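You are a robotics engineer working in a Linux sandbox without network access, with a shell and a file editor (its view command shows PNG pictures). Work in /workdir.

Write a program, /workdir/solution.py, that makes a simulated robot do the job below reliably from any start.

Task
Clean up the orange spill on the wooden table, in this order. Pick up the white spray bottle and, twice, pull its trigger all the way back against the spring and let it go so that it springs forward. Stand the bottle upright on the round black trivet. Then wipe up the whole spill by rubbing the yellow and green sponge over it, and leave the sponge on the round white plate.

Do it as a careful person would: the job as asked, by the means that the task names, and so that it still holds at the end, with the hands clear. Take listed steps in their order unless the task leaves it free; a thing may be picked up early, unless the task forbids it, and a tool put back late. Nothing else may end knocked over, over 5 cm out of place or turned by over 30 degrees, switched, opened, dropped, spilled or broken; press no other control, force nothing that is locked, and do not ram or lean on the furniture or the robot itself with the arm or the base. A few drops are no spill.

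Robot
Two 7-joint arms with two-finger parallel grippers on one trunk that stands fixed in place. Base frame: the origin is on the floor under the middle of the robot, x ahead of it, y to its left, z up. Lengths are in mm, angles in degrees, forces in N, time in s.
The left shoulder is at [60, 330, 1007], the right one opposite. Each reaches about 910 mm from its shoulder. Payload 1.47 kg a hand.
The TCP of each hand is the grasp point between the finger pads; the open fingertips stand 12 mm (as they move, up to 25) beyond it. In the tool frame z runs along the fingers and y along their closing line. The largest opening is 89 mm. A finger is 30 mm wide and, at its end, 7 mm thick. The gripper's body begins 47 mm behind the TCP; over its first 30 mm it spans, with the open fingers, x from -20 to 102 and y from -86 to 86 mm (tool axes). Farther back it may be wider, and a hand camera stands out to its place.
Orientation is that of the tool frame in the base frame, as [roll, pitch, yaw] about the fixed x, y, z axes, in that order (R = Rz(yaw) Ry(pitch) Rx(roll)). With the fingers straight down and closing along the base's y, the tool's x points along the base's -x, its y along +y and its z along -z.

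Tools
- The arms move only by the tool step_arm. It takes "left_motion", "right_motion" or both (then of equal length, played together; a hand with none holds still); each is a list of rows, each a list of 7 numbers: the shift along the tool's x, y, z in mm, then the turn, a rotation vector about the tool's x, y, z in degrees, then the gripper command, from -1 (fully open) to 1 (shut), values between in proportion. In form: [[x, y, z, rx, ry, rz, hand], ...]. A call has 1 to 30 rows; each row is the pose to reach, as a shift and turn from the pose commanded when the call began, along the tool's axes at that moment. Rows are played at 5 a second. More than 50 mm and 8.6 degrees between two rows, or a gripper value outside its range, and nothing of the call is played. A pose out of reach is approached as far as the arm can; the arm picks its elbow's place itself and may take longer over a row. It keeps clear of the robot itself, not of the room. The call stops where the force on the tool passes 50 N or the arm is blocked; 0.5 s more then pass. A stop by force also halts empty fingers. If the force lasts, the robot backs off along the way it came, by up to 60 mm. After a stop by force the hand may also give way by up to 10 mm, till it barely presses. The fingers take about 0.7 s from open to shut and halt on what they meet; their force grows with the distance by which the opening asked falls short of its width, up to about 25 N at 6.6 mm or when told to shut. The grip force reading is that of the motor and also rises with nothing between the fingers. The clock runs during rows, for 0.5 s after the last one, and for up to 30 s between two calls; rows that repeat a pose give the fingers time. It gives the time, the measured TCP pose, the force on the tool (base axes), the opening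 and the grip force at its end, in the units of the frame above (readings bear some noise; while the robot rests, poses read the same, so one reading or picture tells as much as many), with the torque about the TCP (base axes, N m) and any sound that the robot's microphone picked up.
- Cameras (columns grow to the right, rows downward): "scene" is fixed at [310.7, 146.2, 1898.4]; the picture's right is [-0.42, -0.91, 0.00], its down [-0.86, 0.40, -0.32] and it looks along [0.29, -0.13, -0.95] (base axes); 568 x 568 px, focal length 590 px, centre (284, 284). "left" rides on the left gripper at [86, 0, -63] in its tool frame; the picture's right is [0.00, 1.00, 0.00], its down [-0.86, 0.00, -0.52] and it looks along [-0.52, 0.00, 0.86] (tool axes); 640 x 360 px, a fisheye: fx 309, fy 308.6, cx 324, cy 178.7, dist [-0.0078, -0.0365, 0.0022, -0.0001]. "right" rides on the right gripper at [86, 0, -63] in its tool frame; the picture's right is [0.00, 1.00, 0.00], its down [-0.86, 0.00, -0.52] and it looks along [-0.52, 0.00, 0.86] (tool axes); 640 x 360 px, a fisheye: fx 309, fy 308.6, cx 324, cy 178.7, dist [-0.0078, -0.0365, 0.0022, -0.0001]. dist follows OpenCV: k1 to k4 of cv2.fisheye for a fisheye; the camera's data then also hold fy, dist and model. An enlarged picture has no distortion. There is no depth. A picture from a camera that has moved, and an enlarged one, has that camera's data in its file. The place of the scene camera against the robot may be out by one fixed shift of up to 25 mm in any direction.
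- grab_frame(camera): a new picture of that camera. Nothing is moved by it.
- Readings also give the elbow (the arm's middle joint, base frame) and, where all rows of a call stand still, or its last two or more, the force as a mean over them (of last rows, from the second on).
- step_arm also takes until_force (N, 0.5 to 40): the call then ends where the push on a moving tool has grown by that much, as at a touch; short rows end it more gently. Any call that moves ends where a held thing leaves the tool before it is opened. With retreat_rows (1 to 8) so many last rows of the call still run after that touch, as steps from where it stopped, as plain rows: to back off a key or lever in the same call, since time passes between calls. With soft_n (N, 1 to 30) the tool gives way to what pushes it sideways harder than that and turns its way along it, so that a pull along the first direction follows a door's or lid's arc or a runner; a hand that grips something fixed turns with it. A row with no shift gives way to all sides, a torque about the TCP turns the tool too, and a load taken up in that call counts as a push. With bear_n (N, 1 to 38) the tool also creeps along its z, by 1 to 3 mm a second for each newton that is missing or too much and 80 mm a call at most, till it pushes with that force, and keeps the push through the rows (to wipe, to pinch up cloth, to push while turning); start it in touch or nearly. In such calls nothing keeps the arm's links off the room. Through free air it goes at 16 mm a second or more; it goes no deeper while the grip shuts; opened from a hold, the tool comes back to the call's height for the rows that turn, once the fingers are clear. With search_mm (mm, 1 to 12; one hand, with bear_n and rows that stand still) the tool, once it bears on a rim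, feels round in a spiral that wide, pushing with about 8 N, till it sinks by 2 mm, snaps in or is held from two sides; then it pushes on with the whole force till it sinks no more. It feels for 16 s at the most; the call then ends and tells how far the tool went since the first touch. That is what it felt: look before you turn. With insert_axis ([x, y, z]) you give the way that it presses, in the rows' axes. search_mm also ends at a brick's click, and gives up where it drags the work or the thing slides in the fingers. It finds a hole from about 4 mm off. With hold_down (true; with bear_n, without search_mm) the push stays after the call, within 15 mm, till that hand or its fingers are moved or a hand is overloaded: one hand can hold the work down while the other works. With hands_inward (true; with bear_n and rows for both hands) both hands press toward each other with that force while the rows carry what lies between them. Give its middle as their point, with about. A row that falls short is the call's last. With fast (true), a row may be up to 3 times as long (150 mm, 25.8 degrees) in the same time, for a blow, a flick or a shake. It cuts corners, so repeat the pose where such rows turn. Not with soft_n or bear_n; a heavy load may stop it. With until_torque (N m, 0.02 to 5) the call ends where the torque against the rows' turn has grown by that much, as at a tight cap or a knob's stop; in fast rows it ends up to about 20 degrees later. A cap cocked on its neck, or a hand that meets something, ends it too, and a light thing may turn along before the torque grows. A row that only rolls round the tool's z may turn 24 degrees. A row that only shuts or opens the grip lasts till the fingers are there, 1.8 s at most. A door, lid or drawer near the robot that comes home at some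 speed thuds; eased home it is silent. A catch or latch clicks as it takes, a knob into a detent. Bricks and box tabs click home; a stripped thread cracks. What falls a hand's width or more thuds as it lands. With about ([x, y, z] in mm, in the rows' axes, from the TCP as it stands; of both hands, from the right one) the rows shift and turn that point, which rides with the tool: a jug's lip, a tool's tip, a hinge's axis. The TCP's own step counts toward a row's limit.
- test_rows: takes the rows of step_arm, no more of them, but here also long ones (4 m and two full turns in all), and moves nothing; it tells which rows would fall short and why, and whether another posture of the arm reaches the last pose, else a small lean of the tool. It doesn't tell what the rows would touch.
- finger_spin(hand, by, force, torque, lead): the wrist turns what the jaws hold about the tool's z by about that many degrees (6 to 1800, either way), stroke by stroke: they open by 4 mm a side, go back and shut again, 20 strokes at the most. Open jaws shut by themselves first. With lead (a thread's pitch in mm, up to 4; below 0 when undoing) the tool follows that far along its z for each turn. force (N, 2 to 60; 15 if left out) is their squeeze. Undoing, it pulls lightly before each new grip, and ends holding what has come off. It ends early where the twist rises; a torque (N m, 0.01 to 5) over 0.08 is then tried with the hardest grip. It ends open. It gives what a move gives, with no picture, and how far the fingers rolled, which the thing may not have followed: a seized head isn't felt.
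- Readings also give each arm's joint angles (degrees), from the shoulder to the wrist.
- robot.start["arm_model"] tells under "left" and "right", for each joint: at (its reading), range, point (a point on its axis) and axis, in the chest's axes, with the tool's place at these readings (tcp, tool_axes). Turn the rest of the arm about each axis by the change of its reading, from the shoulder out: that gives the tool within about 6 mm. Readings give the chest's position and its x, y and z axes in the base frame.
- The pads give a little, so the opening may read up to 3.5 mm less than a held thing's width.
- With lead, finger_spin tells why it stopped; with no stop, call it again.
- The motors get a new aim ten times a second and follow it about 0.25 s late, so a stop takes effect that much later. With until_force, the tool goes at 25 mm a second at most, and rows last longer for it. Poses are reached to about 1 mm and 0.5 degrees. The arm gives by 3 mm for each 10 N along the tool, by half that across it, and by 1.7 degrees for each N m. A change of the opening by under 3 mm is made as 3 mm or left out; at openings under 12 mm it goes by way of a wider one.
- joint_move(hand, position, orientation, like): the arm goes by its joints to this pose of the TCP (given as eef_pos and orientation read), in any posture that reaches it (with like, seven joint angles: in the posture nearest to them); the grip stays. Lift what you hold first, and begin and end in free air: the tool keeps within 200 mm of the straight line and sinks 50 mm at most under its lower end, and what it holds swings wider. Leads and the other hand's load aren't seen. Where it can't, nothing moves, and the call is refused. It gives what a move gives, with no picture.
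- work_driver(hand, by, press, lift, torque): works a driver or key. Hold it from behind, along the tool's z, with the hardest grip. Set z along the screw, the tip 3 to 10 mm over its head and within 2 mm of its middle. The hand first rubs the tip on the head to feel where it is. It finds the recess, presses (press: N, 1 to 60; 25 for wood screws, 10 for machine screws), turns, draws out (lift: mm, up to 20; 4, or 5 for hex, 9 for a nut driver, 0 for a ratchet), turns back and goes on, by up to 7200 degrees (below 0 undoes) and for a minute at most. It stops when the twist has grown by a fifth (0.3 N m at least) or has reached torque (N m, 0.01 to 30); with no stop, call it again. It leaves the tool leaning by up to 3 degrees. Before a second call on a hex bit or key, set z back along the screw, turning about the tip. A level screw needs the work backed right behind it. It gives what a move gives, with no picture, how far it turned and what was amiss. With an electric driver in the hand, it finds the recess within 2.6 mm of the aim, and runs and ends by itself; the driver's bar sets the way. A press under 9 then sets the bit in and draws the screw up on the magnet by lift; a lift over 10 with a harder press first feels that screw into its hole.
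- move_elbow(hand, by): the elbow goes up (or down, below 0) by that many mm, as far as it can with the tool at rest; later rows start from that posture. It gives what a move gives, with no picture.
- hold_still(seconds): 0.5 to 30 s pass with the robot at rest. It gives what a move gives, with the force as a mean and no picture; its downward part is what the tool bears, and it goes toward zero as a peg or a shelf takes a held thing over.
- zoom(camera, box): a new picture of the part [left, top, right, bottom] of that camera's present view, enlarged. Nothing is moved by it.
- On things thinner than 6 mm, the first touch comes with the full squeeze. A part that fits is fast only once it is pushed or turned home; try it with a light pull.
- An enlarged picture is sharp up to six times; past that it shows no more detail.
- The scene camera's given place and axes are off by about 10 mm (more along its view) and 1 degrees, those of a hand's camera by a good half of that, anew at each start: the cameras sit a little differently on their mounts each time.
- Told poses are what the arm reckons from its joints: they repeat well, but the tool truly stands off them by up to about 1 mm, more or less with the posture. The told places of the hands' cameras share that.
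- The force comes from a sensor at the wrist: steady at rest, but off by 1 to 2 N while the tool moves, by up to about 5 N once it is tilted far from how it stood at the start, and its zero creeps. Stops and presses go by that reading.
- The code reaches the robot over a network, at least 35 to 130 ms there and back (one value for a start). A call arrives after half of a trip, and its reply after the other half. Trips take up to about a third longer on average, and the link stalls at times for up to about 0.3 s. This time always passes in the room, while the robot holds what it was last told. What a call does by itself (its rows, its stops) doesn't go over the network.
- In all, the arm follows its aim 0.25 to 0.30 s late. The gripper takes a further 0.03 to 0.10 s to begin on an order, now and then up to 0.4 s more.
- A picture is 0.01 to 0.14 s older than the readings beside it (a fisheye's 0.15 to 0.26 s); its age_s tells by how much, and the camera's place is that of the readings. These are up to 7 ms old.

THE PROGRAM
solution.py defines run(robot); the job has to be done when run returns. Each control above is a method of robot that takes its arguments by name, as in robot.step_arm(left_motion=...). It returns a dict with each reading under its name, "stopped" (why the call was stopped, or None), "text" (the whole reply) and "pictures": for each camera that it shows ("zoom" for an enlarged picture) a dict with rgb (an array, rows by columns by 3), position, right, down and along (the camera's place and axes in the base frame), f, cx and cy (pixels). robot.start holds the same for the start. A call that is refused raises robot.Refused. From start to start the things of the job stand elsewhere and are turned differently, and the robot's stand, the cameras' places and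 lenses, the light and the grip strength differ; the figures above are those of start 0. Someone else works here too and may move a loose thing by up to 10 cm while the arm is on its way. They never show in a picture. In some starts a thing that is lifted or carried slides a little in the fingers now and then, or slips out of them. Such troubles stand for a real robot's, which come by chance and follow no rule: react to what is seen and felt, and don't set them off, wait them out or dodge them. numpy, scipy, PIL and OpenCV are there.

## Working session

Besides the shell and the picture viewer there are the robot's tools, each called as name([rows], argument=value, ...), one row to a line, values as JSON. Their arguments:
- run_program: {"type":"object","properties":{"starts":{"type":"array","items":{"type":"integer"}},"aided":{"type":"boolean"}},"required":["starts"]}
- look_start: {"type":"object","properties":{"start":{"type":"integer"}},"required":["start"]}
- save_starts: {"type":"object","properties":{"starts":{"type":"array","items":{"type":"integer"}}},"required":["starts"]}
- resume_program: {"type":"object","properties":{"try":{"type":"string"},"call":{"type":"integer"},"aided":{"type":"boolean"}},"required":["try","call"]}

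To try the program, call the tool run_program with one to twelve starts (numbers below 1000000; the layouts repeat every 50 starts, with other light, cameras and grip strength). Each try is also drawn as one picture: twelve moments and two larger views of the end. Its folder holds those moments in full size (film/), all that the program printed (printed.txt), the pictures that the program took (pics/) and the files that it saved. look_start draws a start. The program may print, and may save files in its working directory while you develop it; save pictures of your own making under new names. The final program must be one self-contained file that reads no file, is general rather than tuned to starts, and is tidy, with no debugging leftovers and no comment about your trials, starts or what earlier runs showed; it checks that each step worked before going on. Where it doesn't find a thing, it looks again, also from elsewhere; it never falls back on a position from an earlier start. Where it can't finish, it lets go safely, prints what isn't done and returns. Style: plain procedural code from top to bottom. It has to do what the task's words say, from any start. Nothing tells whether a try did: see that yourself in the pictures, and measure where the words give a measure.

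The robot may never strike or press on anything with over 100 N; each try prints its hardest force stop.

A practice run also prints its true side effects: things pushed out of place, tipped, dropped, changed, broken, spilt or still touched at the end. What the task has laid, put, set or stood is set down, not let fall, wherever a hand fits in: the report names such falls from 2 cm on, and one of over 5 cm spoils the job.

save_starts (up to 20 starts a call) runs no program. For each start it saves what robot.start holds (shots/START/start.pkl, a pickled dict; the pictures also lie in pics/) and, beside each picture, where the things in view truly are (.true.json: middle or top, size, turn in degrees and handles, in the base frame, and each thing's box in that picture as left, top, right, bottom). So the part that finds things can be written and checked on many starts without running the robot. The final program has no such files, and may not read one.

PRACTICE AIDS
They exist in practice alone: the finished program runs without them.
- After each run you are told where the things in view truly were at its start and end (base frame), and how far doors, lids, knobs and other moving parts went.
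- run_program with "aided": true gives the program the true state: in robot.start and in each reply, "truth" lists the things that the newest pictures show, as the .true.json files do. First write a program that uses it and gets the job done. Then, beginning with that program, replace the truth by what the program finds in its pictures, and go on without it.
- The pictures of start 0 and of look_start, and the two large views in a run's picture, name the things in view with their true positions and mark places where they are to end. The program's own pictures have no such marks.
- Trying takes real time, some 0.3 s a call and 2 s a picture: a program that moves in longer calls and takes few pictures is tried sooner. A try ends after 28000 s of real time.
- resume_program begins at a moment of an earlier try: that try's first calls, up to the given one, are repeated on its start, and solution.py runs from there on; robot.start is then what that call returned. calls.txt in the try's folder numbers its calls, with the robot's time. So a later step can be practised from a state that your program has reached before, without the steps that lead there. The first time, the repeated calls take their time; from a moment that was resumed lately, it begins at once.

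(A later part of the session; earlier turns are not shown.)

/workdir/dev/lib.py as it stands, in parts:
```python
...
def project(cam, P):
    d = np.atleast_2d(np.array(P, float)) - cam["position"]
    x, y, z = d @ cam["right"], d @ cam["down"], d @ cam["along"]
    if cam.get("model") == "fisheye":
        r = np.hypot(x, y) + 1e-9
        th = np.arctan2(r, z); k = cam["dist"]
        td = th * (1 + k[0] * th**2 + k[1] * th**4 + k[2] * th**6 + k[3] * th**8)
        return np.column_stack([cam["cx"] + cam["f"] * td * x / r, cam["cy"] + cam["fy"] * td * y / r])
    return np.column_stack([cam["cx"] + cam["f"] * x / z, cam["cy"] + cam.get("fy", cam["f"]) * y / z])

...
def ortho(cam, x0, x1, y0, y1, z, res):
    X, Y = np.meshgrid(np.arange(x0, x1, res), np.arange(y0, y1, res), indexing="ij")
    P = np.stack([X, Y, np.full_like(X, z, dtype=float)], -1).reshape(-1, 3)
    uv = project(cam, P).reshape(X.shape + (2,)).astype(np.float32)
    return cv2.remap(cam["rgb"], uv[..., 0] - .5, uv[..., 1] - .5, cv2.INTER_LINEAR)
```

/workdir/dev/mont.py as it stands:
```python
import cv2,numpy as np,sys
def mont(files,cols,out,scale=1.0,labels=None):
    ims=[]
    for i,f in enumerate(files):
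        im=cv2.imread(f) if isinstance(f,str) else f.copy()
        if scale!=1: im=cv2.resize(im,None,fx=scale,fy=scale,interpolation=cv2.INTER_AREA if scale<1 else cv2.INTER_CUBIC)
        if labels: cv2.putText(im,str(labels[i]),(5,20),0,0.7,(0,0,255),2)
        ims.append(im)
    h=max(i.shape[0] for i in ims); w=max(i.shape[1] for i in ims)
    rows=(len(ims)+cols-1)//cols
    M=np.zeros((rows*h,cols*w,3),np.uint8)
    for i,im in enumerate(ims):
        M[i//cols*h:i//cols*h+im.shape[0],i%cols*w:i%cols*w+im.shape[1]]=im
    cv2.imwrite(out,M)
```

```bash
cd /workdir; for s in 0 1 2 4 5 6 7 8; do echo "== $s"; grep -E "^spill|^right \[|SLIP|FALLEN|grip left 1 |grip right 1|leaves|left the" runs/006_start$s/log.txt | cut -c1-120; grep -E "SEE (pre|at|lifted|presented|over trivet|slip)" runs/006_start$s/log.txt | cut -c1-75; done; sed -n '/grip right 1/,$p' runs/006_start2/log.txt | grep -v "^left_\|^right_\|^chest" | cut -c1-260 | head -30
```

```text
== 0
right [43.4, -11.0, -7.8, 82.8, -1.6, 108.0, -144.8] [-180.0, 0.1, -180.0]
spill [659.74409735 106.18997457] [ 213  174   89   78 5506]
grip right 1 gap 23.9 24.6 F [0.3, 0.0, -0.1] [-0.2, 0.2, 0.1] T [0.0, 0.04, -0.04] [-0.05, 0.0, 0.02] None
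grip left 1 gap 52.8 24.8 F [-1.9, 1.9, 0.8] [3.1, -1.0, -7.0] T [0.28, 0.02, -0.18] [-0.35, -0.04, -0.02] None
grip left 1 gap 52.8 24.7 F [-1.4, 2.1, 0.8] [2.4, -0.9, -6.5] T [0.15, 0.0, -0.4] [-0.29, -0.01, 0.15] None
  SEE pre 16.9 bottle [624.0, -77.0, 995.0] 61.0 0 trig -0.0 sponge [495.0,
  SEE at 19.2 bottle [624.0, -77.0, 995.0] 61.0 0 trig -0.0 sponge [495.0, 
  SEE lifted 22.1 bottle [625.0, -77.0, 1033.0] 62.0 0 trig -0.0 sponge [49
  SEE presented 24.3 bottle [537.0, -91.0, 1035.0] 45.0 1 trig -0.0 sponge 
  SEE over trivet 45.2 bottle [550.0, -294.0, 1030.0] 10.0 1 trig -0.0 spon
== 1
right [69.9, -30.3, -27.2, 105.9, -13.6, 101.3, -136.7] [-180.0, 0.0, 179.9]
spill [654.68689257   4.34804308] [ 117  174   78   66 3807]
grip right 1 gap 24.0 23.8 F [0.2, 0.3, -0.4] [-0.4, -0.3, -0.2] T [-0.04, -0.01, -0.04] [0.04, -0.08, 0.04] None
grip left 1 gap 52.0 23.1 F [-2.2, 3.0, -1.0] [2.0, -2.2, -6.6] T [-0.05, -0.34, -0.24] [-0.17, 0.04, 0.18] None
grip left 1 gap 51.6 23.6 F [-1.7, 2.7, -1.1] [1.4, -2.0, -5.6] T [0.1, -0.37, -0.01] [-0.31, 0.12, -0.05] None
  SEE pre 18.9 bottle [677.0, -125.0, 995.0] 94.0 0 trig -0.0 sponge [500.0
  SEE at 22.2 bottle [677.0, -125.0, 995.0] 94.0 0 trig -0.0 sponge [500.0,
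  SEE lifted 26.0 bottle [676.0, -124.0, 1035.0] 94.0 0 trig -0.0 sponge [5
  SEE presented 28.9 bottle [536.0, -92.0, 1034.0] 45.0 0 trig -0.0 sponge 
  SEE over trivet 50.3 bottle [564.0, -298.0, 1034.0] 10.0 1 trig -0.0 spon
== 2
right [50.3, -11.6, -14.0, 81.4, -2.9, 109.7, -144.3] [179.9, 0.1, 180.0]
spill [693.194511   104.75778697] [ 215  211   83   68 4591]
grip right 1 gap 24.1 27.9 F [0.2, -0.2, -0.2] [0.1, 0.5, 0.1] T [0.01, -0.02, 0.01] [-0.04, 0.03, -0.04] None
grip left 1 gap 52.4 27.3 F [-2.5, 1.2, 0.0] [3.1, -1.8, -7.3] T [0.04, -0.09, 0.11] [-0.11, -0.2, -0.13] None
grip left 1 gap 53.0 27.5 F [0.1, 2.2, 0.1] [0.5, -2.9, -7.8] T [-0.02, 0.04, -0.16] [-0.18, -0.03, 0.15] None
go right [640.0, -352.0, 1160.0, 10.0, 45.0] err [-27.0, 72.0, 1.3, 9.8, -0.3] stopped in row 14 (right hand): the held 
SLIP t: 46.8
stopped in row 14 (right hand): the held thing left the tool; the commanded pose is now the measured one
grip right 1 gap 24.1 28.0 F [0.4, -0.4, -0.1] [0.0, -0.3, -0.1] T [0.04, 0.02, 0.01] [0.15, 0.01, 0.01] None
grip left 1 gap 52.4 27.8 F [-2.9, 1.1, 0.2] [3.6, -1.7, -7.0] T [0.05, -0.17, -0.36] [-0.03, 0.01, 0.36] None
grip left 1 gap 52.4 28.4 F [-3.9, 1.2, 0.3] [4.7, -1.9, -7.1] T [0.14, -0.29, -0.07] [-0.15, 0.07, 0.08] None
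  SEE pre 17.4 bottle [723.0, -52.0, 995.0] 82.0 0 trig -0.0 sponge [557.0,
  SEE at 19.5 bottle [723.0, -52.0, 995.0] 82.0 0 trig -0.0 sponge [557.0, 
  SEE lifted 22.8 bottle [722.0, -51.0, 998.0] 82.0 0 trig -0.0 sponge [557
  SEE presented 26.1 bottle [541.0, -90.0, 1003.0] 45.0 1 trig -0.0 sponge 
  SEE over trivet 46.8 bottle [607.0, -234.0, 995.0] 23.0 1 trig -0.0 spong
  SEE slip 46.8 bottle [611.0, -237.0, 995.0] 23.0 1 trig -0.0 sponge [557.
  SEE pre 50.6 bottle [609.0, -236.0, 995.0] 23.0 0 trig -0.0 sponge [557.0
  SEE at 52.9 bottle [609.0, -236.0, 995.0] 23.0 0 trig -0.0 sponge [557.0,
  SEE lifted 55.8 bottle [609.0, -237.0, 1035.0] 23.0 0 trig -0.0 sponge [5
  SEE presented 58.8 bottle [538.0, -91.0, 1036.0] 45.0 0 trig -0.0 sponge 
  SEE over trivet 79.8 bottle [639.0, -352.0, 1036.0] 10.0 0 trig -0.0 spon
== 4
right [72.8, -18.1, -30.2, 83.2, -9.7, 112.4, -139.8] [-180.0, -0.1, 179.9]
spill [657.57755978  51.11935418] [ 160  174   86   72 4893]
grip right 1 gap 24.1 23.8 F [-0.1, 0.2, 0.2] [-0.9, 0.8, 0.3] T [-0.01, 0.01, -0.01] [-0.03, 0.0, -0.09] None
grip left 1 gap 51.8 23.8 F [-2.1, 2.8, -0.3] [1.7, -2.5, -7.1] T [-0.15, -0.04, 0.12] [-0.08, -0.12, -0.21] None
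grip left 1 gap 51.8 24.1 F [-1.6, 2.7, -0.3] [1.8, -2.3, -7.0] T [-0.14, 0.0, 0.13] [-0.1, -0.11, -0.26] None
  SEE pre 15.9 bottle [648.0, -71.0, 995.0] -140.0 0 trig -0.0 sponge [511.
  SEE at 18.1 bottle [648.0, -71.0, 995.0] -140.0 0 trig -0.0 sponge [511.0
  SEE lifted 21.2 bottle [649.0, -71.0, 1034.0] -140.0 0 trig -0.0 sponge [
  SEE presented 23.6 bottle [542.0, -87.0, 1035.0] -135.0 0 trig -0.0 spong
  SEE over trivet 43.5 bottle [522.0, -335.0, 1034.0] -170.0 1 trig -0.0 sp
== 5
right [36.7, -9.4, -0.2, 86.8, -0.1, 102.5, -143.5] [180.0, 0.1, 179.9]
spill [653.71431871  94.57598152] [ 205  172   83   66 4330]
grip right 1 gap 24.0 28.4 F [-0.2, -0.6, -1.0] [-0.2, -0.6, 0.9] T [0.03, -0.1, 0.06] [0.1, 0.08, 0.01] None
grip left 1 gap 52.4 26.9 F [-1.9, 0.8, -2.7] [2.8, -2.9, -5.7] T [-0.44, -0.27, 0.17] [-0.06, 0.02, -0.06] None
grip left 1 gap 52.9 27.6 F [-0.8, 0.8, -2.9] [1.2, -2.7, -6.5] T [-0.36, -0.13, 0.15] [-0.15, -0.09, -0.05] None
  SEE pre 16.5 bottle [529.0, 8.0, 995.0] 164.0 0 trig -0.0 sponge [493.0, 
  SEE at 18.8 bottle [529.0, 8.0, 995.0] 164.0 0 trig -0.0 sponge [493.0, 1
  SEE lifted 21.8 bottle [529.0, 10.0, 1035.0] 164.0 1 trig -0.0 sponge [49
  SEE presented 25.2 bottle [541.0, -88.0, 1034.0] -135.0 0 trig -0.0 spong
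  SEE over trivet 47.1 bottle [727.0, -335.0, 1034.0] -170.0 1 trig -0.0 sp
== 6
right [-28.2, -10.9, -20.4, 90.3, -3.7, 99.9, 131.2] [179.9, 0.1, 180.0]
spill [601.80478271   6.65647275] [ 117  120   82   67 4349]
grip right 1 gap 24.0 28.4 F [-0.1, 0.4, -1.1] [0.2, 0.3, 0.0] T [-0.09, -0.12, -0.04] [-0.04, 0.0, -0.09] None
grip left 1 gap 52.5 28.3 F [-4.6, 0.8, -1.9] [4.7, -0.8, -7.6] T [-0.18, -0.33, 0.0] [-0.05, -0.09, 0.1] None
grip left 1 gap 51.3 27.2 F [-2.3, 1.5, -2.2] [2.4, -1.8, -5.9] T [-0.09, -0.34, -0.01] [-0.24, 0.03, 0.14] None
  SEE pre 25.5 bottle [530.0, -186.0, 995.0] -20.0 0 trig -0.0 sponge [447.
  SEE at 27.7 bottle [530.0, -186.0, 995.0] -20.0 0 trig -0.0 sponge [447.0
  SEE lifted 30.7 bottle [529.0, -185.0, 1035.0] -20.0 0 trig -0.0 sponge [
  SEE presented 34.1 bottle [536.0, -92.0, 1035.0] 45.0 1 trig -0.0 sponge 
  SEE over trivet 58.9 bottle [565.0, -479.0, 1034.0] 10.0 0 trig -0.0 spon
== 7
right [62.9, -15.0, -23.4, 85.2, -6.3, 108.5, -141.7] [180.0, 0.0, 179.9]
spill [648.47395833  55.31725543] [ 165  167   83   66 4416]
grip right 1 gap 24.0 26.1 F [-0.7, -0.6, -0.2] [0.7, 1.2, 1.9] T [0.05, -0.07, 0.08] [-0.05, 0.25, -0.13] None
grip left 1 gap 52.8 25.5 F [-4.2, 1.3, -0.7] [3.0, -1.7, -6.1] T [0.02, -0.14, 0.01] [-0.31, 0.07, 0.23] None
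grip left 1 gap 52.8 25.7 F [-4.6, 0.3, -0.9] [3.2, -1.3, -6.2] T [0.19, -0.27, 0.42] [-0.48, 0.14, -0.11] None
  SEE pre 16.0 bottle [506.0, -104.0, 995.0] -25.0 0 trig -0.0 sponge [514.
  SEE at 18.6 bottle [506.0, -104.0, 995.0] -25.0 0 trig -0.0 sponge [514.0
  SEE lifted 21.5 bottle [508.0, -104.0, 1034.0] -25.0 0 trig -0.0 sponge [
  SEE presented 25.4 bottle [538.0, -91.0, 1034.0] 45.0 0 trig -0.0 sponge 
  SEE over trivet 45.8 bottle [520.0, -309.0, 1034.0] 11.0 0 trig -0.0 spon
== 8
right [47.3, -13.4, -9.8, 94.7, -2.4, 98.6, -142.7] [-179.9, 0.0, -180.0]
spill [606.48590578  92.51645969] [ 201  122   87   72 5073]
grip right 1 gap 24.1 28.5 F [-0.1, -0.9, -0.6] [-0.5, -1.1, -1.9] T [0.09, -0.02, 0.06] [0.25, -0.14, 0.09] None
grip left 1 gap 52.2 27.6 F [-3.3, 0.0, -0.5] [2.5, -2.8, -8.3] T [0.08, -0.12, -0.13] [0.15, -0.14, 0.35] None
grip left 1 gap 51.4 26.6 F [-3.6, 0.4, -0.7] [2.4, -2.5, -7.8] T [0.11, -0.11, 0.03] [0.06, -0.16, 0.14] None
  SEE pre 15.6 bottle [558.0, -75.0, 995.0] 58.0 0 trig -0.0 sponge [443.0,
  SEE at 17.8 bottle [558.0, -75.0, 995.0] 58.0 0 trig -0.0 sponge [443.0, 
  SEE lifted 20.8 bottle [558.0, -75.0, 1035.0] 58.0 0 trig -0.0 sponge [44
  SEE presented 22.1 bottle [538.0, -92.0, 1036.0] 45.0 0 trig -0.0 sponge 
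  SEE over trivet 42.9 bottle [576.0, -292.0, 1030.0] 10.0 1 trig -0.0 spon
grip right 1 gap 24.1 27.9 F [0.2, -0.2, -0.2] [0.1, 0.5, 0.1] T [0.01, -0.02, 0.01] [-0.04, 0.03, -0.04] None
go right [723.0, -49.0, 1160.0, 82.0, 45.0] err [-0.9, 0.0, -2.3, 0.0, -0.1] None [2.3, 55.6, 40.8, 21.0, 5.7, 86.3, -60.3] elbow [321.9, -284.9, 1140.0] F [-0.2, 0.5, -7.8] T [-0.06, -0.01, -0.02] gap 24.1 t 22.8
  SEE lifted 22.8 bottle [722.0, -51.0, 998.0] 82.0 0 trig -0.0 sponge [557.0, 49.0, 876.0] 892.0 trivet [640.0, -352.0, 869.0] plate [597.0, 369.0, 870.0]
go right [540.0, -90.0, 1160.0, 45.0, 45.0] err [1.0, -1.0, 2.7, -0.1, 0.2] None [-39.3, -27.4, 48.5, 117.3, 57.1, 52.1, -57.2] elbow [4.0, -234.0, 1283.2] F [0.0, -0.5, -7.8] T [-0.01, 0.01, 0.0] gap 24.1 t 26.1
  SEE presented 26.1 bottle [541.0, -90.0, 1003.0] 45.0 1 trig -0.0 sponge [557.0, 49.0, 876.0] 892.0 trivet [640.0, -352.0, 869.0] plate [597.0, 369.0, 870.0]
go left [442.0, -5.0, 1073.0, -45.0, 0.0] err [-0.4, 1.1, -0.4, 0.3, -0.0] None [62.9, 5.1, -26.6, 156.1, -8.7, -71.1, 5.1] elbow [114.0, 276.0, 1294.9] F [0.9, -0.7, -0.6] T [-0.06, -0.07, -0.03] gap 88.7 t 28.9
  SEE pinpre 28.9 bottle [541.0, -90.0, 1003.0] 45.0 1 trig -0.0 sponge [557.0, 49.0, 876.0] 892.0 trivet [640.0, -352.0, 869.0] plate [597.0, 369.0, 870.0]
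go left [535.0, -97.0, 1072.0, -45.0, 0.0] err [-0.2, -1.5, 0.0, -0.1, -0.0] None [59.3, 24.0, -23.3, 128.4, -8.2, -62.0, 13.1] elbow [161.1, 200.0, 1255.0] F [0.6, -0.4, 0.1] T [0.02, 0.0, -0.04] gap 88.7 t 32.1
grip left 1 gap 52.4 27.3 F [-2.5, 1.2, 0.0] [3.1, -1.8, -7.3] T [0.04, -0.09, 0.11] [-0.11, -0.2, -0.13] None
  SEE  33.7 bottle [542.0, -94.0, 1004.0] 45.0 0 trig 20.0 sponge [557.0, 49.0, 876.0] 892.0 trivet [640.0, -352.0, 869.0] plate [597.0, 369.0, 870.0]
grip left -1 gap 88.4 0.0 F [0.6, -0.5, 0.1] [0.1, -0.2, -7.9] T [0.02, 0.0, -0.02] [-0.02, 0.08, 0.01] None
  SEE  35.2 bottle [545.0, -86.0, 1003.0] 45.0 4 trig -0.0 sponge [557.0, 49.0, 876.0] 892.0 trivet [640.0, -352.0, 869.0] plate [597.0, 369.0, 870.0]
grip left 1 gap 53.0 27.5 F [0.1, 2.2, 0.1] [0.5, -2.9, -7.8] T [-0.02, 0.04, -0.16] [-0.18, -0.03, 0.15] None
  SEE  36.9 bottle [544.0, -91.0, 1003.0] 46.0 2 trig 20.0 sponge [557.0, 49.0, 876.0] 892.0 trivet [640.0, -352.0, 869.0] plate [597.0, 369.0, 870.0]
grip left -1 gap 88.4 0.1 F [0.9, -0.4, 0.2] [0.3, -0.3, -8.0] T [0.02, 0.0, -0.06] [-0.01, 0.08, 0.03] None
  SEE  38.4 bottle [546.0, -86.0, 1003.0] 46.0 4 trig -0.0 sponge [557.0, 49.0, 876.0] 892.0 trivet [640.0, -352.0, 869.0] plate [597.0, 369.0, 870.0]
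go left [443.0, -6.0, 1072.0, -45.0, 0.0] err [0.6, 0.9, -0.1, -0.1, -0.0] None [59.9, 5.5, -24.2, 155.5, -9.8, -71.2, 5.6] elbow [117.0, 275.2, 1293.9] F [0.8, -0.8, 0.1] T [0.02, -0.01, -0.01] gap 88.4 t 40.8
go left [380.0, 250.0, 1200.0, -20.0, 45.0] err [-1.3, -0.4, 0.4, 0.4, -0.2] None [8.5, -60.2, 0.9, 142.3, 10.1, 53.5, -13.0] elbow [-166.0, 363.1, 1197.8] F [0.6, -0.3, 0.1] T [0.03, 0.06, -0.01] gap 88.4 t 43.4
go right [640.0, -352.0, 1160.0, 10.0, 45.0] err [-27.0, 72.0, 1.3, 9.8, -0.3] stopped in row 14 (right hand): the held thing left the tool; the commanded pose is now the measured one [-52.2, -20.9, 46.3, 116.7, 47.8, 42.2, -48.2] elbow [47.0, -251.0, 1294.0] 
  SEE over trivet 46.8 bottle [607.0, -234.0, 995.0] 23.0 1 trig -0.0 sponge [557.0, 49.0, 876.0] 892.0 trivet [640.0, -353.0, 869.0] plate [597.0, 369.0, 870.0]
SLIP t: 46.8
right joints allow a turn about the tool's z of: [230.0, -130.0]
stopped in row 14 (right hand): the held thing left the tool; the commanded pose is now the measured one
  SEE slip 46.8 bottle [611.0, -237.0, 995.0] 23.0 1 trig -0.0 sponge [557.0, 49.0, 876.0] 892.0 trivet [640.0, -353.0, 869.0] plate [597.0, 369.0, 870.0]
grip right -1 gap 88.7 0.1 F [0.3, -0.5, -0.1] [0.1, -0.7, 0.0] T [0.05, 0.0, 0.03] [0.08, 0.02, 0.05] None
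go right [546.0, -304.0, 1232.0, 20.0, 45.0] err [-0.4, -0.1, -0.2, -0.2, -0.1] None [-48.2, -31.9, 31.2, 115.5, 48.2, 59.1, -48.4] elbow [2.0, -224.8, 1278.9] F [0.3, -0.8, -0.2] T [0.1, 0.03, 0.06] gap 88.7 t 49.6
  SEE  49.6 bottle [609.0, -236.0, 995.0] 23.0 0 trig -0.0 sponge [557.0, 49.0, 876.0] 892.0 trivet [640.0, -353.0, 869.0] plate [597.0, 369.0, 870.0]
go right [547.0, -262.0, 1191.0, 23.0, 45.0] err [0.0, -0.1, -0.2, 0.0, -0.0] None [-46.1, -34.0, 35.7, 121.6, 52.2, 54.4, -51.1] elbow [-7.0, -215.9, 1274.2] F [0.2, -1.0, 0.0] T [0.1, 0.02, 0.07] gap 88.7 t 50.6
  SEE pre 50.6 bottle [609.0, -236.0, 995.0] 23.0 0 trig -0.0 sponge [557.0, 49.0, 876.0] 892.0 trivet [640.0, -353.0, 869.0] plate [597.0, 369.0, 870.0]
go right [579.0, -249.0, 1155.0, 23.0, 45.0] err [-0.3, 0.4, 0.7, 0.1, 0.1] None [-47.0, -27.7, 42.4, 121.8, 52.6, 46.0, -50.9] elbow [16.1, -231.0, 1284.1] F [0.4, -0.5, 0.1] T [0.06, 0.06, 0.04] gap 88.7 t 51.6
```

```bash
cd /workdir; cat > dev/c1.py <<'E'
import sys; sys.path.insert(0,'dev')
from lib import *
from mont import mont
d=pickle.load(open('runs/006_start1/survey.pkl','rb'))
ims=[]
for h in ['right']:
    for k in ['full','zoom']:
        ims+=[ortho(v[k],350,1050,-700,500,860,2)[::-1,::-1,::-1] for v in d['V'] if v['hand']==h][:3]
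ims+=[ortho(v['full'],350,1050,-700,500,860,2)[::-1,::-1,::-1] for v in d['V'] if v['hand']=='left'][1:3]
ims.append(ortho(d['scene'],350,1050,-700,500,860,2)[::-1,::-1,::-1])
mont(ims,3,'dev/m1.png')
E
python3 dev/c1.py
```

```text
(no output)
```

View /workdir/dev/m1.png

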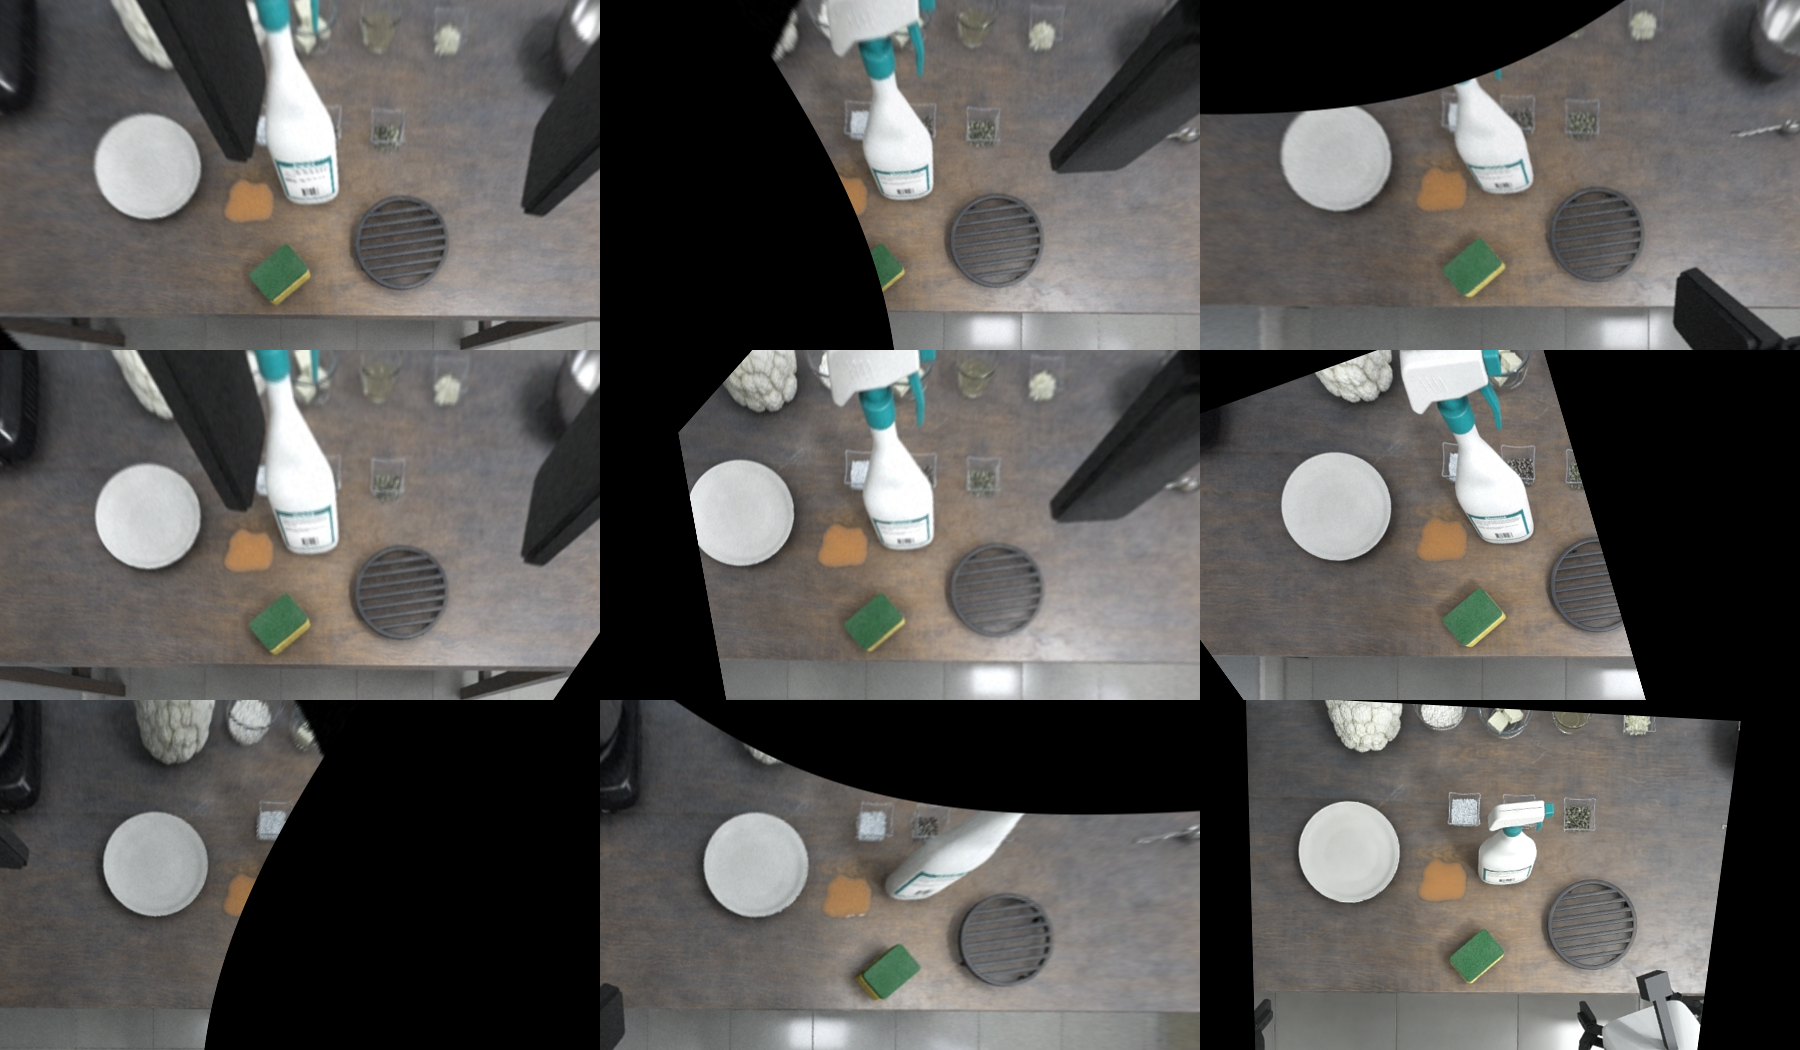

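```bash
cd /workdir; cat > dev/c2.py <<'E'
import sys; sys.path.insert(0,'dev')
from lib import *
from mont import mont
from scipy.optimize import least_squares
import itertools
def fix(cam,e):
    # e: shift (mm) and turn (deg) in the tool axes
    T=cam['mount']; R=Rot.from_rotvec(T@e[3:],degrees=True).as_matrix()
    c=dict(cam); c['position']=cam['position']+T@e[:3]
    for k in('right','down','along'): c[k]=R@cam[k]
    return c
X0,Y0,RES=400,-650,2.0
def grain(cam,z):
    X,Y=np.meshgrid(np.arange(X0,950,RES),np.arange(Y0,600,RES),indexing='ij')
    uv=project(cam,np.stack([X,Y,np.full_like(X,z)],-1).reshape(-1,3)).reshape(X.shape+(2,)).astype(np.float32)-.5
    rgb=cv2.GaussianBlur(cam['rgb'].astype(np.float32),(0,0),0.7)
    o=cv2.remap(rgb,uv[...,0],uv[...,1],cv2.INTER_LINEAR,borderValue=(0,0,0))
    g=o[...,0]-o[...,2] if MODE==0 else o[...,0]-.6*o[...,2]
    g=cv2.GaussianBlur(g,(0,0),S1)-cv2.GaussianBlur(g,(0,0),S2)
    g/=np.sqrt(cv2.GaussianBlur(g*g,(0,0),5))+0.3
    return g,(o.sum(-1)>60)
MODE,S1,S2=int(sys.argv[1]),float(sys.argv[2]),float(sys.argv[3])
def calibrate(cams,verbose=False):
    names=sorted({c['name'] for c in cams}); x=np.zeros(6*len(names)+1); 
    def cur(x): return [fix(c,x[6*names.index(c['name']):][:6]) for c in cams]
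    for reach,scale in((20,5.),(6,1.5),(3,1.)):
        cs=cur(x); z=860+x[-1]; G=[grain(c,z) for c in cs]; M=[]
        h=20
        for a,b in itertools.combinations(range(len(cs)),2):
            pa=[];pb=[]
            ok=cv2.blur((G[a][1]&G[b][1]).astype(np.float32),(2*h,2*h))>.99
            for i in range(h+reach,G[a][0].shape[0]-h-reach,24):
                for j in range(h+reach,G[a][0].shape[1]-h-reach,30):
                    if not ok[i,j]: continue
                    s=cv2.matchTemplate(G[b][0][i-h-reach:i+h+reach+1,j-h-reach:j+h+reach+1],G[a][0][i-h:i+h+1,j-h:j+h+1],cv2.TM_CCOEFF_NORMED)
                    u,v=np.unravel_index(s.argmax(),s.shape)
                    if s[u,v]<.5 or not(0<u<2*reach and 0<v<2*reach): continue
                    du=.5*(s[u+1,v]-s[u-1,v])/(2*s[u,v]-s[u+1,v]-s[u-1,v]); dv=.5*(s[u,v+1]-s[u,v-1])/(2*s[u,v]-s[u,v+1]-s[u,v-1])
                    pa.append([X0+i*RES,Y0+j*RES,z]); pb.append([X0+(i+u-reach+du)*RES,Y0+(j+v-reach+dv)*RES,z])
            if pa:
                ray=lambda c,p:(np.array(p)-c['position'])@np.linalg.inv(np.array([c['right'],c['down'],c['along']]))
                M.append((a,b,ray(cs[a],pa),ray(cs[b],pb)))
        def res(x):
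            cs=cur(x); out=[]
            def hit(c,r):
                d=r@np.array([c['right'],c['down'],c['along']]); return (c['position']+d*((860+x[-1]-c['position'][2])/d[:,2:]))[:,:2]
            for a,b,ra,rb in M: out.append((hit(cs[a],ra)-hit(cs[b],rb)).ravel())
            return np.r_[np.concatenate(out),x/np.r_[np.tile([20,20,20,2,2,2],len(names)),50]]
        s=least_squares(res,x,loss='cauchy',f_scale=scale,x_scale='jac'); x=s.x
        r=np.abs(s.fun)
        if verbose: print(len(r)//2,np.median(r).round(2),(r<1).mean().round(2),x.round(1).tolist())
    return x,len(r)//2,np.median(r)
def cams_of(d,kind):
    cams=[]
    for v in d['V']:
        c=dict(v[kind]); f=v['full']; c['name']=v['hand']; c['mount']=np.column_stack([f['right'],f['down'],f['along']]); cams.append(c)
    c=dict(d['scene']); c['name']='scene'; c['mount']=np.eye(3); cams.append(c)
    return cams
if __name__=='__main__':
  for s in [0,1,2,4,5,6,7,8]:
    d=pickle.load(open(f'runs/006_start{s}/survey.pkl','rb'))
    for kind in['full','zoom']:
        t=time.time(); x,n,m=calibrate(cams_of(d,kind)); print(s,kind,n,m.round(2),x.round(1).tolist(),round(time.time()-t,1))
E
python3 dev/c2.py 0 1.0 5; python3 dev/c2.py 1 0.8 4
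```

```text
0 full 2483 0.75 [5.0, 1.6, 3.6, -0.2, -0.1, -0.2, -2.6, 7.5, 5.6, 0.4, -0.1, -0.0, -0.4, -9.7, 10.4, 0.1, 0.1, -0.2, -2.7] 5.2
0 zoom 2433 0.7 [2.8, 0.2, 4.4, -0.2, 0.0, -0.2, -4.5, 6.3, 4.9, 0.2, 0.1, 0.0, -2.6, -11.0, 9.7, 0.2, -0.0, -0.2, -1.8] 5.1
1 full 2303 0.63 [4.4, -2.9, -0.7, -0.3, -0.2, -0.4, 0.7, 5.1, 8.0, -0.4, 0.4, -0.4, -17.9, -8.8, 22.6, -0.3, 1.0, 0.4, -0.5] 5.3
1 zoom 2356 0.48 [2.5, -3.0, -0.1, -0.2, -0.0, -0.3, -1.4, 4.3, 7.6, -0.5, 0.6, -0.3, -17.3, -6.7, 22.5, -0.4, 1.0, 0.4, 0.2] 5.2
2 full 2663 0.67 [1.2, -3.6, -11.4, 0.2, -0.3, -0.1, 7.8, -1.7, 3.1, 0.1, -0.5, 0.1, 4.4, -3.2, 18.0, 0.2, -0.2, -0.2, -0.3] 5.6
2 zoom 2687 0.54 [-0.1, -5.0, -10.4, 0.2, -0.3, -0.2, 6.4, -2.7, 3.9, 0.1, -0.4, 0.1, -0.7, -2.6, 14.9, 0.2, -0.4, -0.2, -0.1] 5.4
4 full 2564 0.66 [1.4, -0.2, -2.9, -0.6, 0.0, -0.1, 2.0, -3.8, -8.8, -0.1, -0.4, 0.8, -8.3, 2.1, 29.8, -0.2, 0.4, -2.0, -0.8] 5.1
4 zoom 2483 0.88 [0.7, 0.7, -5.1, -0.4, 0.1, -0.1, -0.8, -1.6, -12.3, 0.0, -0.2, 0.9, -6.5, 1.5, 33.6, -0.2, 0.6, -2.0, 2.6] 5.0
5 full 2438 0.63 [-3.1, 6.1, -4.0, 0.2, -0.2, -0.2, 9.4, -5.6, 2.4, 0.4, -0.4, 0.1, -0.6, -1.0, 20.5, 0.5, -0.4, -0.8, -0.2] 5.2
5 zoom 2285 0.57 [-5.4, 4.9, -3.0, 0.2, -0.1, -0.3, 7.1, -6.5, 2.0, 0.3, -0.2, 0.1, -5.6, 3.6, 18.3, 0.3, -0.6, -0.7, 0.5] 5.2
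6 full 2435 0.89 [1.0, -2.2, -15.3, -0.2, -0.1, -0.0, 9.1, 4.0, -4.7, 0.3, -0.1, -0.4, 5.2, -11.2, 8.4, -0.4, -0.0, -0.1, -0.0] 5.1
6 zoom 2564 0.79 [0.2, -0.1, -16.6, 0.1, -0.1, -0.1, 5.9, 4.1, -6.2, 0.3, 0.1, -0.4, 1.4, -6.8, 7.5, -0.7, -0.2, -0.1, 1.8] 5.1
7 full 2415 0.54 [0.9, -0.5, 8.5, 0.5, 0.4, -0.7, 1.7, -0.1, -0.9, -0.2, 0.7, -0.4, -7.3, 9.2, 5.8, 1.0, 0.6, 0.0, -1.8] 5.2
7 zoom 2409 0.53 [-0.4, 1.0, 7.2, 0.6, 0.5, -0.6, -0.6, 0.1, -3.5, -0.2, 0.8, -0.4, -11.2, 10.4, 4.4, 1.0, 0.5, 0.0, 1.4] 5.3
8 full 2441 0.63 [-2.6, 3.0, -3.0, -0.4, -0.4, 0.0, -3.2, 6.5, -6.8, 0.3, -0.1, 0.5, -1.6, -0.5, 15.2, 0.7, 0.1, 0.3, 0.2] 5.0
8 zoom 2505 0.54 [-4.2, 1.8, -0.9, -0.4, -0.3, 0.0, -4.9, 7.1, -5.1, 0.4, 0.0, 0.5, 2.0, -3.9, 14.6, 0.9, 0.2, 0.3, -0.8] 5.0
0 full 2320 0.71 [5.3, 2.0, 2.8, -0.1, -0.1, -0.1, -2.9, 7.3, 5.1, 0.3, -0.1, -0.0, -3.4, -10.6, 10.3, 0.2, -0.1, -0.3, -2.3] 4.9
0 zoom 2290 0.64 [2.6, -0.2, 3.9, -0.3, 0.1, -0.2, -4.7, 6.0, 4.9, 0.2, 0.1, 0.1, -3.0, -11.1, 9.6, 0.2, -0.1, -0.2, -1.7] 5.1
1 full 2207 0.51 [4.0, -2.4, -0.8, -0.2, -0.1, -0.4, 0.6, 4.9, 8.3, -0.5, 0.4, -0.3, -18.4, -11.0, 22.6, -0.2, 1.0, 0.4, -0.7] 4.8
1 zoom 2265 0.42 [2.5, -3.0, -0.5, -0.2, -0.0, -0.3, -1.6, 4.4, 7.6, -0.5, 0.6, -0.3, -18.2, -8.6, 22.9, -0.3, 1.0, 0.4, 0.3] 4.9
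2 full 2508 0.59 [1.5, -3.5, -11.6, 0.3, -0.3, -0.1, 7.7, -1.4, 3.2, 0.1, -0.5, 0.1, 4.1, -3.7, 17.8, 0.2, -0.2, -0.2, -0.2] 5.6
2 zoom 2549 0.46 [-0.2, -5.0, -10.7, 0.2, -0.3, -0.1, 6.3, -2.7, 4.0, 0.1, -0.4, 0.1, 3.0, -2.1, 16.2, 0.2, -0.2, -0.2, -0.1] 5.6
4 full 2426 0.67 [1.4, 0.1, -3.5, -0.5, 0.0, -0.1, 2.2, -4.0, -8.8, -0.2, -0.4, 0.8, -7.3, 0.8, 31.7, -0.1, 0.5, -2.0, -0.9] 5.5
4 zoom 2376 0.84 [0.9, 0.7, -5.4, -0.4, 0.1, -0.1, -0.9, -1.8, -12.3, 0.0, -0.2, 0.9, -6.5, 1.4, 33.8, -0.2, 0.6, -2.0, 2.7] 5.6
5 full 2233 0.52 [-3.2, 6.1, -4.2, 0.2, -0.2, -0.2, 9.2, -5.8, 2.3, 0.3, -0.4, 0.1, -0.1, 0.1, 20.3, 0.5, -0.4, -0.8, -0.1] 5.6
5 zoom 2177 0.47 [-5.2, 5.0, -3.2, 0.2, -0.1, -0.3, 7.1, -6.8, 1.8, 0.3, -0.3, 0.1, -4.5, 4.6, 18.2, 0.3, -0.6, -0.7, 0.7] 5.7
6 full 2257 0.81 [0.8, -2.7, -14.9, -0.2, -0.1, -0.0, 9.0, 4.0, -4.4, 0.3, -0.1, -0.4, 8.5, -10.1, 8.8, -0.5, 0.1, -0.1, -0.4] 5.9
6 zoom 2454 0.73 [0.2, -0.3, -16.8, 0.1, -0.1, -0.1, 5.9, 4.1, -6.2, 0.4, 0.1, -0.4, 5.1, -6.5, 8.5, -0.7, -0.0, -0.1, 1.8] 5.7
7 full 2279 0.46 [0.9, -0.5, 8.5, 0.5, 0.4, -0.7, 1.7, -0.0, -0.6, -0.2, 0.7, -0.4, -4.8, 9.4, 6.1, 1.0, 0.7, 0.0, -2.0] 5.4
7 zoom 2308 0.47 [-0.7, 0.6, 6.9, 0.6, 0.5, -0.6, -0.7, 0.0, -3.5, -0.2, 0.8, -0.3, -5.6, 10.1, 6.3, 1.0, 0.7, -0.0, 1.5] 5.4
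8 full 2288 0.54 [-2.6, 3.2, -3.4, -0.3, -0.4, 0.1, -3.3, 6.7, -6.6, 0.3, -0.1, 0.5, -0.7, -1.7, 16.9, 0.8, 0.1, 0.3, 0.1] 5.3
8 zoom 2393 0.46 [-4.2, 1.6, -1.1, -0.4, -0.3, 0.0, -4.9, 7.1, -5.1, 0.4, 0.0, 0.5, 2.9, -3.7, 15.3, 0.9, 0.3, 0.3, -0.8] 5.4
```

```bash
cd /workdir; cat > dev/c3.py <<'E'
import sys; sys.path.insert(0,'dev')
from lib import *
from scipy.optimize import least_squares
for s in [0,1,2,4,6,7]:
    d=pickle.load(open(f'runs/006_start{s}/survey.pkl','rb'))
    for hand in ['left','right']:
        A=[];B=[]; dp=[]
        for v in d['V']:
            if v['hand']!=hand: continue
            z,f=v['zoom'],v['full']
            dp.append(np.linalg.norm(z['position']-f['position']).round(1))
            U,V=np.meshgrid(np.arange(640.),np.arange(640.))
            ray=z['along']+((U+.5-z['cx'])/z['f'])[...,None]*z['right']+((V+.5-z['cy'])/z['f'])[...,None]*z['down']
            f2=dict(f); f2.update({k:z[k] for k in('position','right','down','along')})
            uv=project(f2,(z['position']+ray*500).reshape(-1,3)).reshape(640,640,2).astype(np.float32)
            w=cv2.remap(f['rgb'],uv[...,0]-.5,uv[...,1]-.5,cv2.INTER_CUBIC)
            a=cv2.cvtColor(w,cv2.COLOR_RGB2GRAY); b=cv2.GaussianBlur(cv2.cvtColor(z['rgb'],cv2.COLOR_RGB2GRAY),(0,0),1.5)
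            p=cv2.goodFeaturesToTrack(b,150,.02,15)
            q,ok,err=cv2.calcOpticalFlowPyrLK(b,a,p,None,winSize=(25,25))
            p=p[ok[:,0]>0,0];q=q[ok[:,0]>0,0]
            g=lambda p:np.column_stack([cv2.remap(uv[...,k].copy(),p[None,:,0],p[None,:,1],cv2.INTER_LINEAR)[0] for k in(0,1)])
            pa,pb=g(p),g(q); m=(pa[:,1]>15)&(pa[:,1]<345)&(pa[:,0]>40)&(pa[:,0]<600)
            A.append(pa[m]);B.append(pb[m])
        A=np.vstack(A);B=np.vstack(B); c=np.array([f['cx'],f['cy']])
        r=least_squares(lambda x:(A+x[:2]+(A-c)*x[2:4]/100-B).ravel(),np.zeros(4),loss='cauchy',f_scale=.3)
        print(s,hand,len(A),r.x.round(2),np.median(abs(r.fun)).round(2),f['f'],f['fy'],c,f['dist'],dp,z['f'])
E
python3 dev/c3.py
```

```text
0 left 238 [-0.12 -0.39 -0.1  -0.18] 0.41 309.0 308.6 [324.  178.7] [-0.0078 -0.0365  0.0022 -0.0001] [np.float64(0.1), np.float64(0.3), np.float64(0.1), np.float64(0.2)] 514.2
0 right 199 [-0.07 -0.15  0.04 -0.03] 0.32 309.0 308.6 [324.  178.7] [-0.0078 -0.0365  0.0022 -0.0001] [np.float64(0.1), np.float64(0.1), np.float64(0.0), np.float64(0.1)] 513.3
1 left 256 [-0.05 -0.22 -0.07 -0.22] 0.67 309.0 308.6 [324.  178.7] [-0.0078 -0.0365  0.0022 -0.0001] [np.float64(0.3), np.float64(0.1), np.float64(0.4), np.float64(0.1)] 513.8
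1 right 221 [-0.15 -0.15  0.08  0.02] 0.25 309.0 308.6 [324.  178.7] [-0.0078 -0.0365  0.0022 -0.0001] [np.float64(0.0), np.float64(0.0), np.float64(0.1), np.float64(0.1)] 513.8
2 left 173 [-0.36 -0.29 -0.04  0.2 ] 0.52 309.0 308.6 [324.  178.7] [-0.0078 -0.0365  0.0022 -0.0001] [np.float64(0.1), np.float64(0.0), np.float64(0.2), np.float64(0.4)] 514.2
2 right 245 [-0.15 -0.1   0.03  0.01] 0.22 309.0 308.6 [324.  178.7] [-0.0078 -0.0365  0.0022 -0.0001] [np.float64(0.0), np.float64(0.0), np.float64(0.0), np.float64(0.1)] 513.8
4 left 199 [ 0.2  -0.13 -0.13  0.06] 0.71 309.0 308.6 [324.  178.7] [-0.0078 -0.0365  0.0022 -0.0001] [np.float64(0.2), np.float64(0.2), np.float64(0.1), np.float64(0.2)] 514.3
4 right 237 [ 0.05  0.01  0.15 -0.04] 0.36 309.0 308.6 [324.  178.7] [-0.0078 -0.0365  0.0022 -0.0001] [np.float64(0.0), np.float64(0.6), np.float64(0.1), np.float64(0.1)] 513.8
6 left 233 [-0.15 -0.36  0.01  0.11] 0.25 309.0 308.6 [324.  178.7] [-0.0078 -0.0365  0.0022 -0.0001] [np.float64(0.1), np.float64(0.1), np.float64(0.3), np.float64(0.2)] 514.3
6 right 268 [-0.32  0.05  0.04 -0.15] 0.29 309.0 308.6 [324.  178.7] [-0.0078 -0.0365  0.0022 -0.0001] [np.float64(0.2), np.float64(0.1), np.float64(0.1), np.float64(0.1)] 513.8
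7 left 256 [ 0.06 -0.23 -0.13 -0.23] 0.5 309.0 308.6 [324.  178.7] [-0.0078 -0.0365  0.0022 -0.0001] [np.float64(0.2), np.float64(0.1), np.float64(0.4), np.float64(0.4)] 513.8
7 right 299 [-0.07 -0.13  0.06 -0.04] 0.31 309.0 308.6 [324.  178.7] [-0.0078 -0.0365  0.0022 -0.0001] [np.float64(0.1), np.float64(0.1), np.float64(0.2), np.float64(0.1)] 513.3
```

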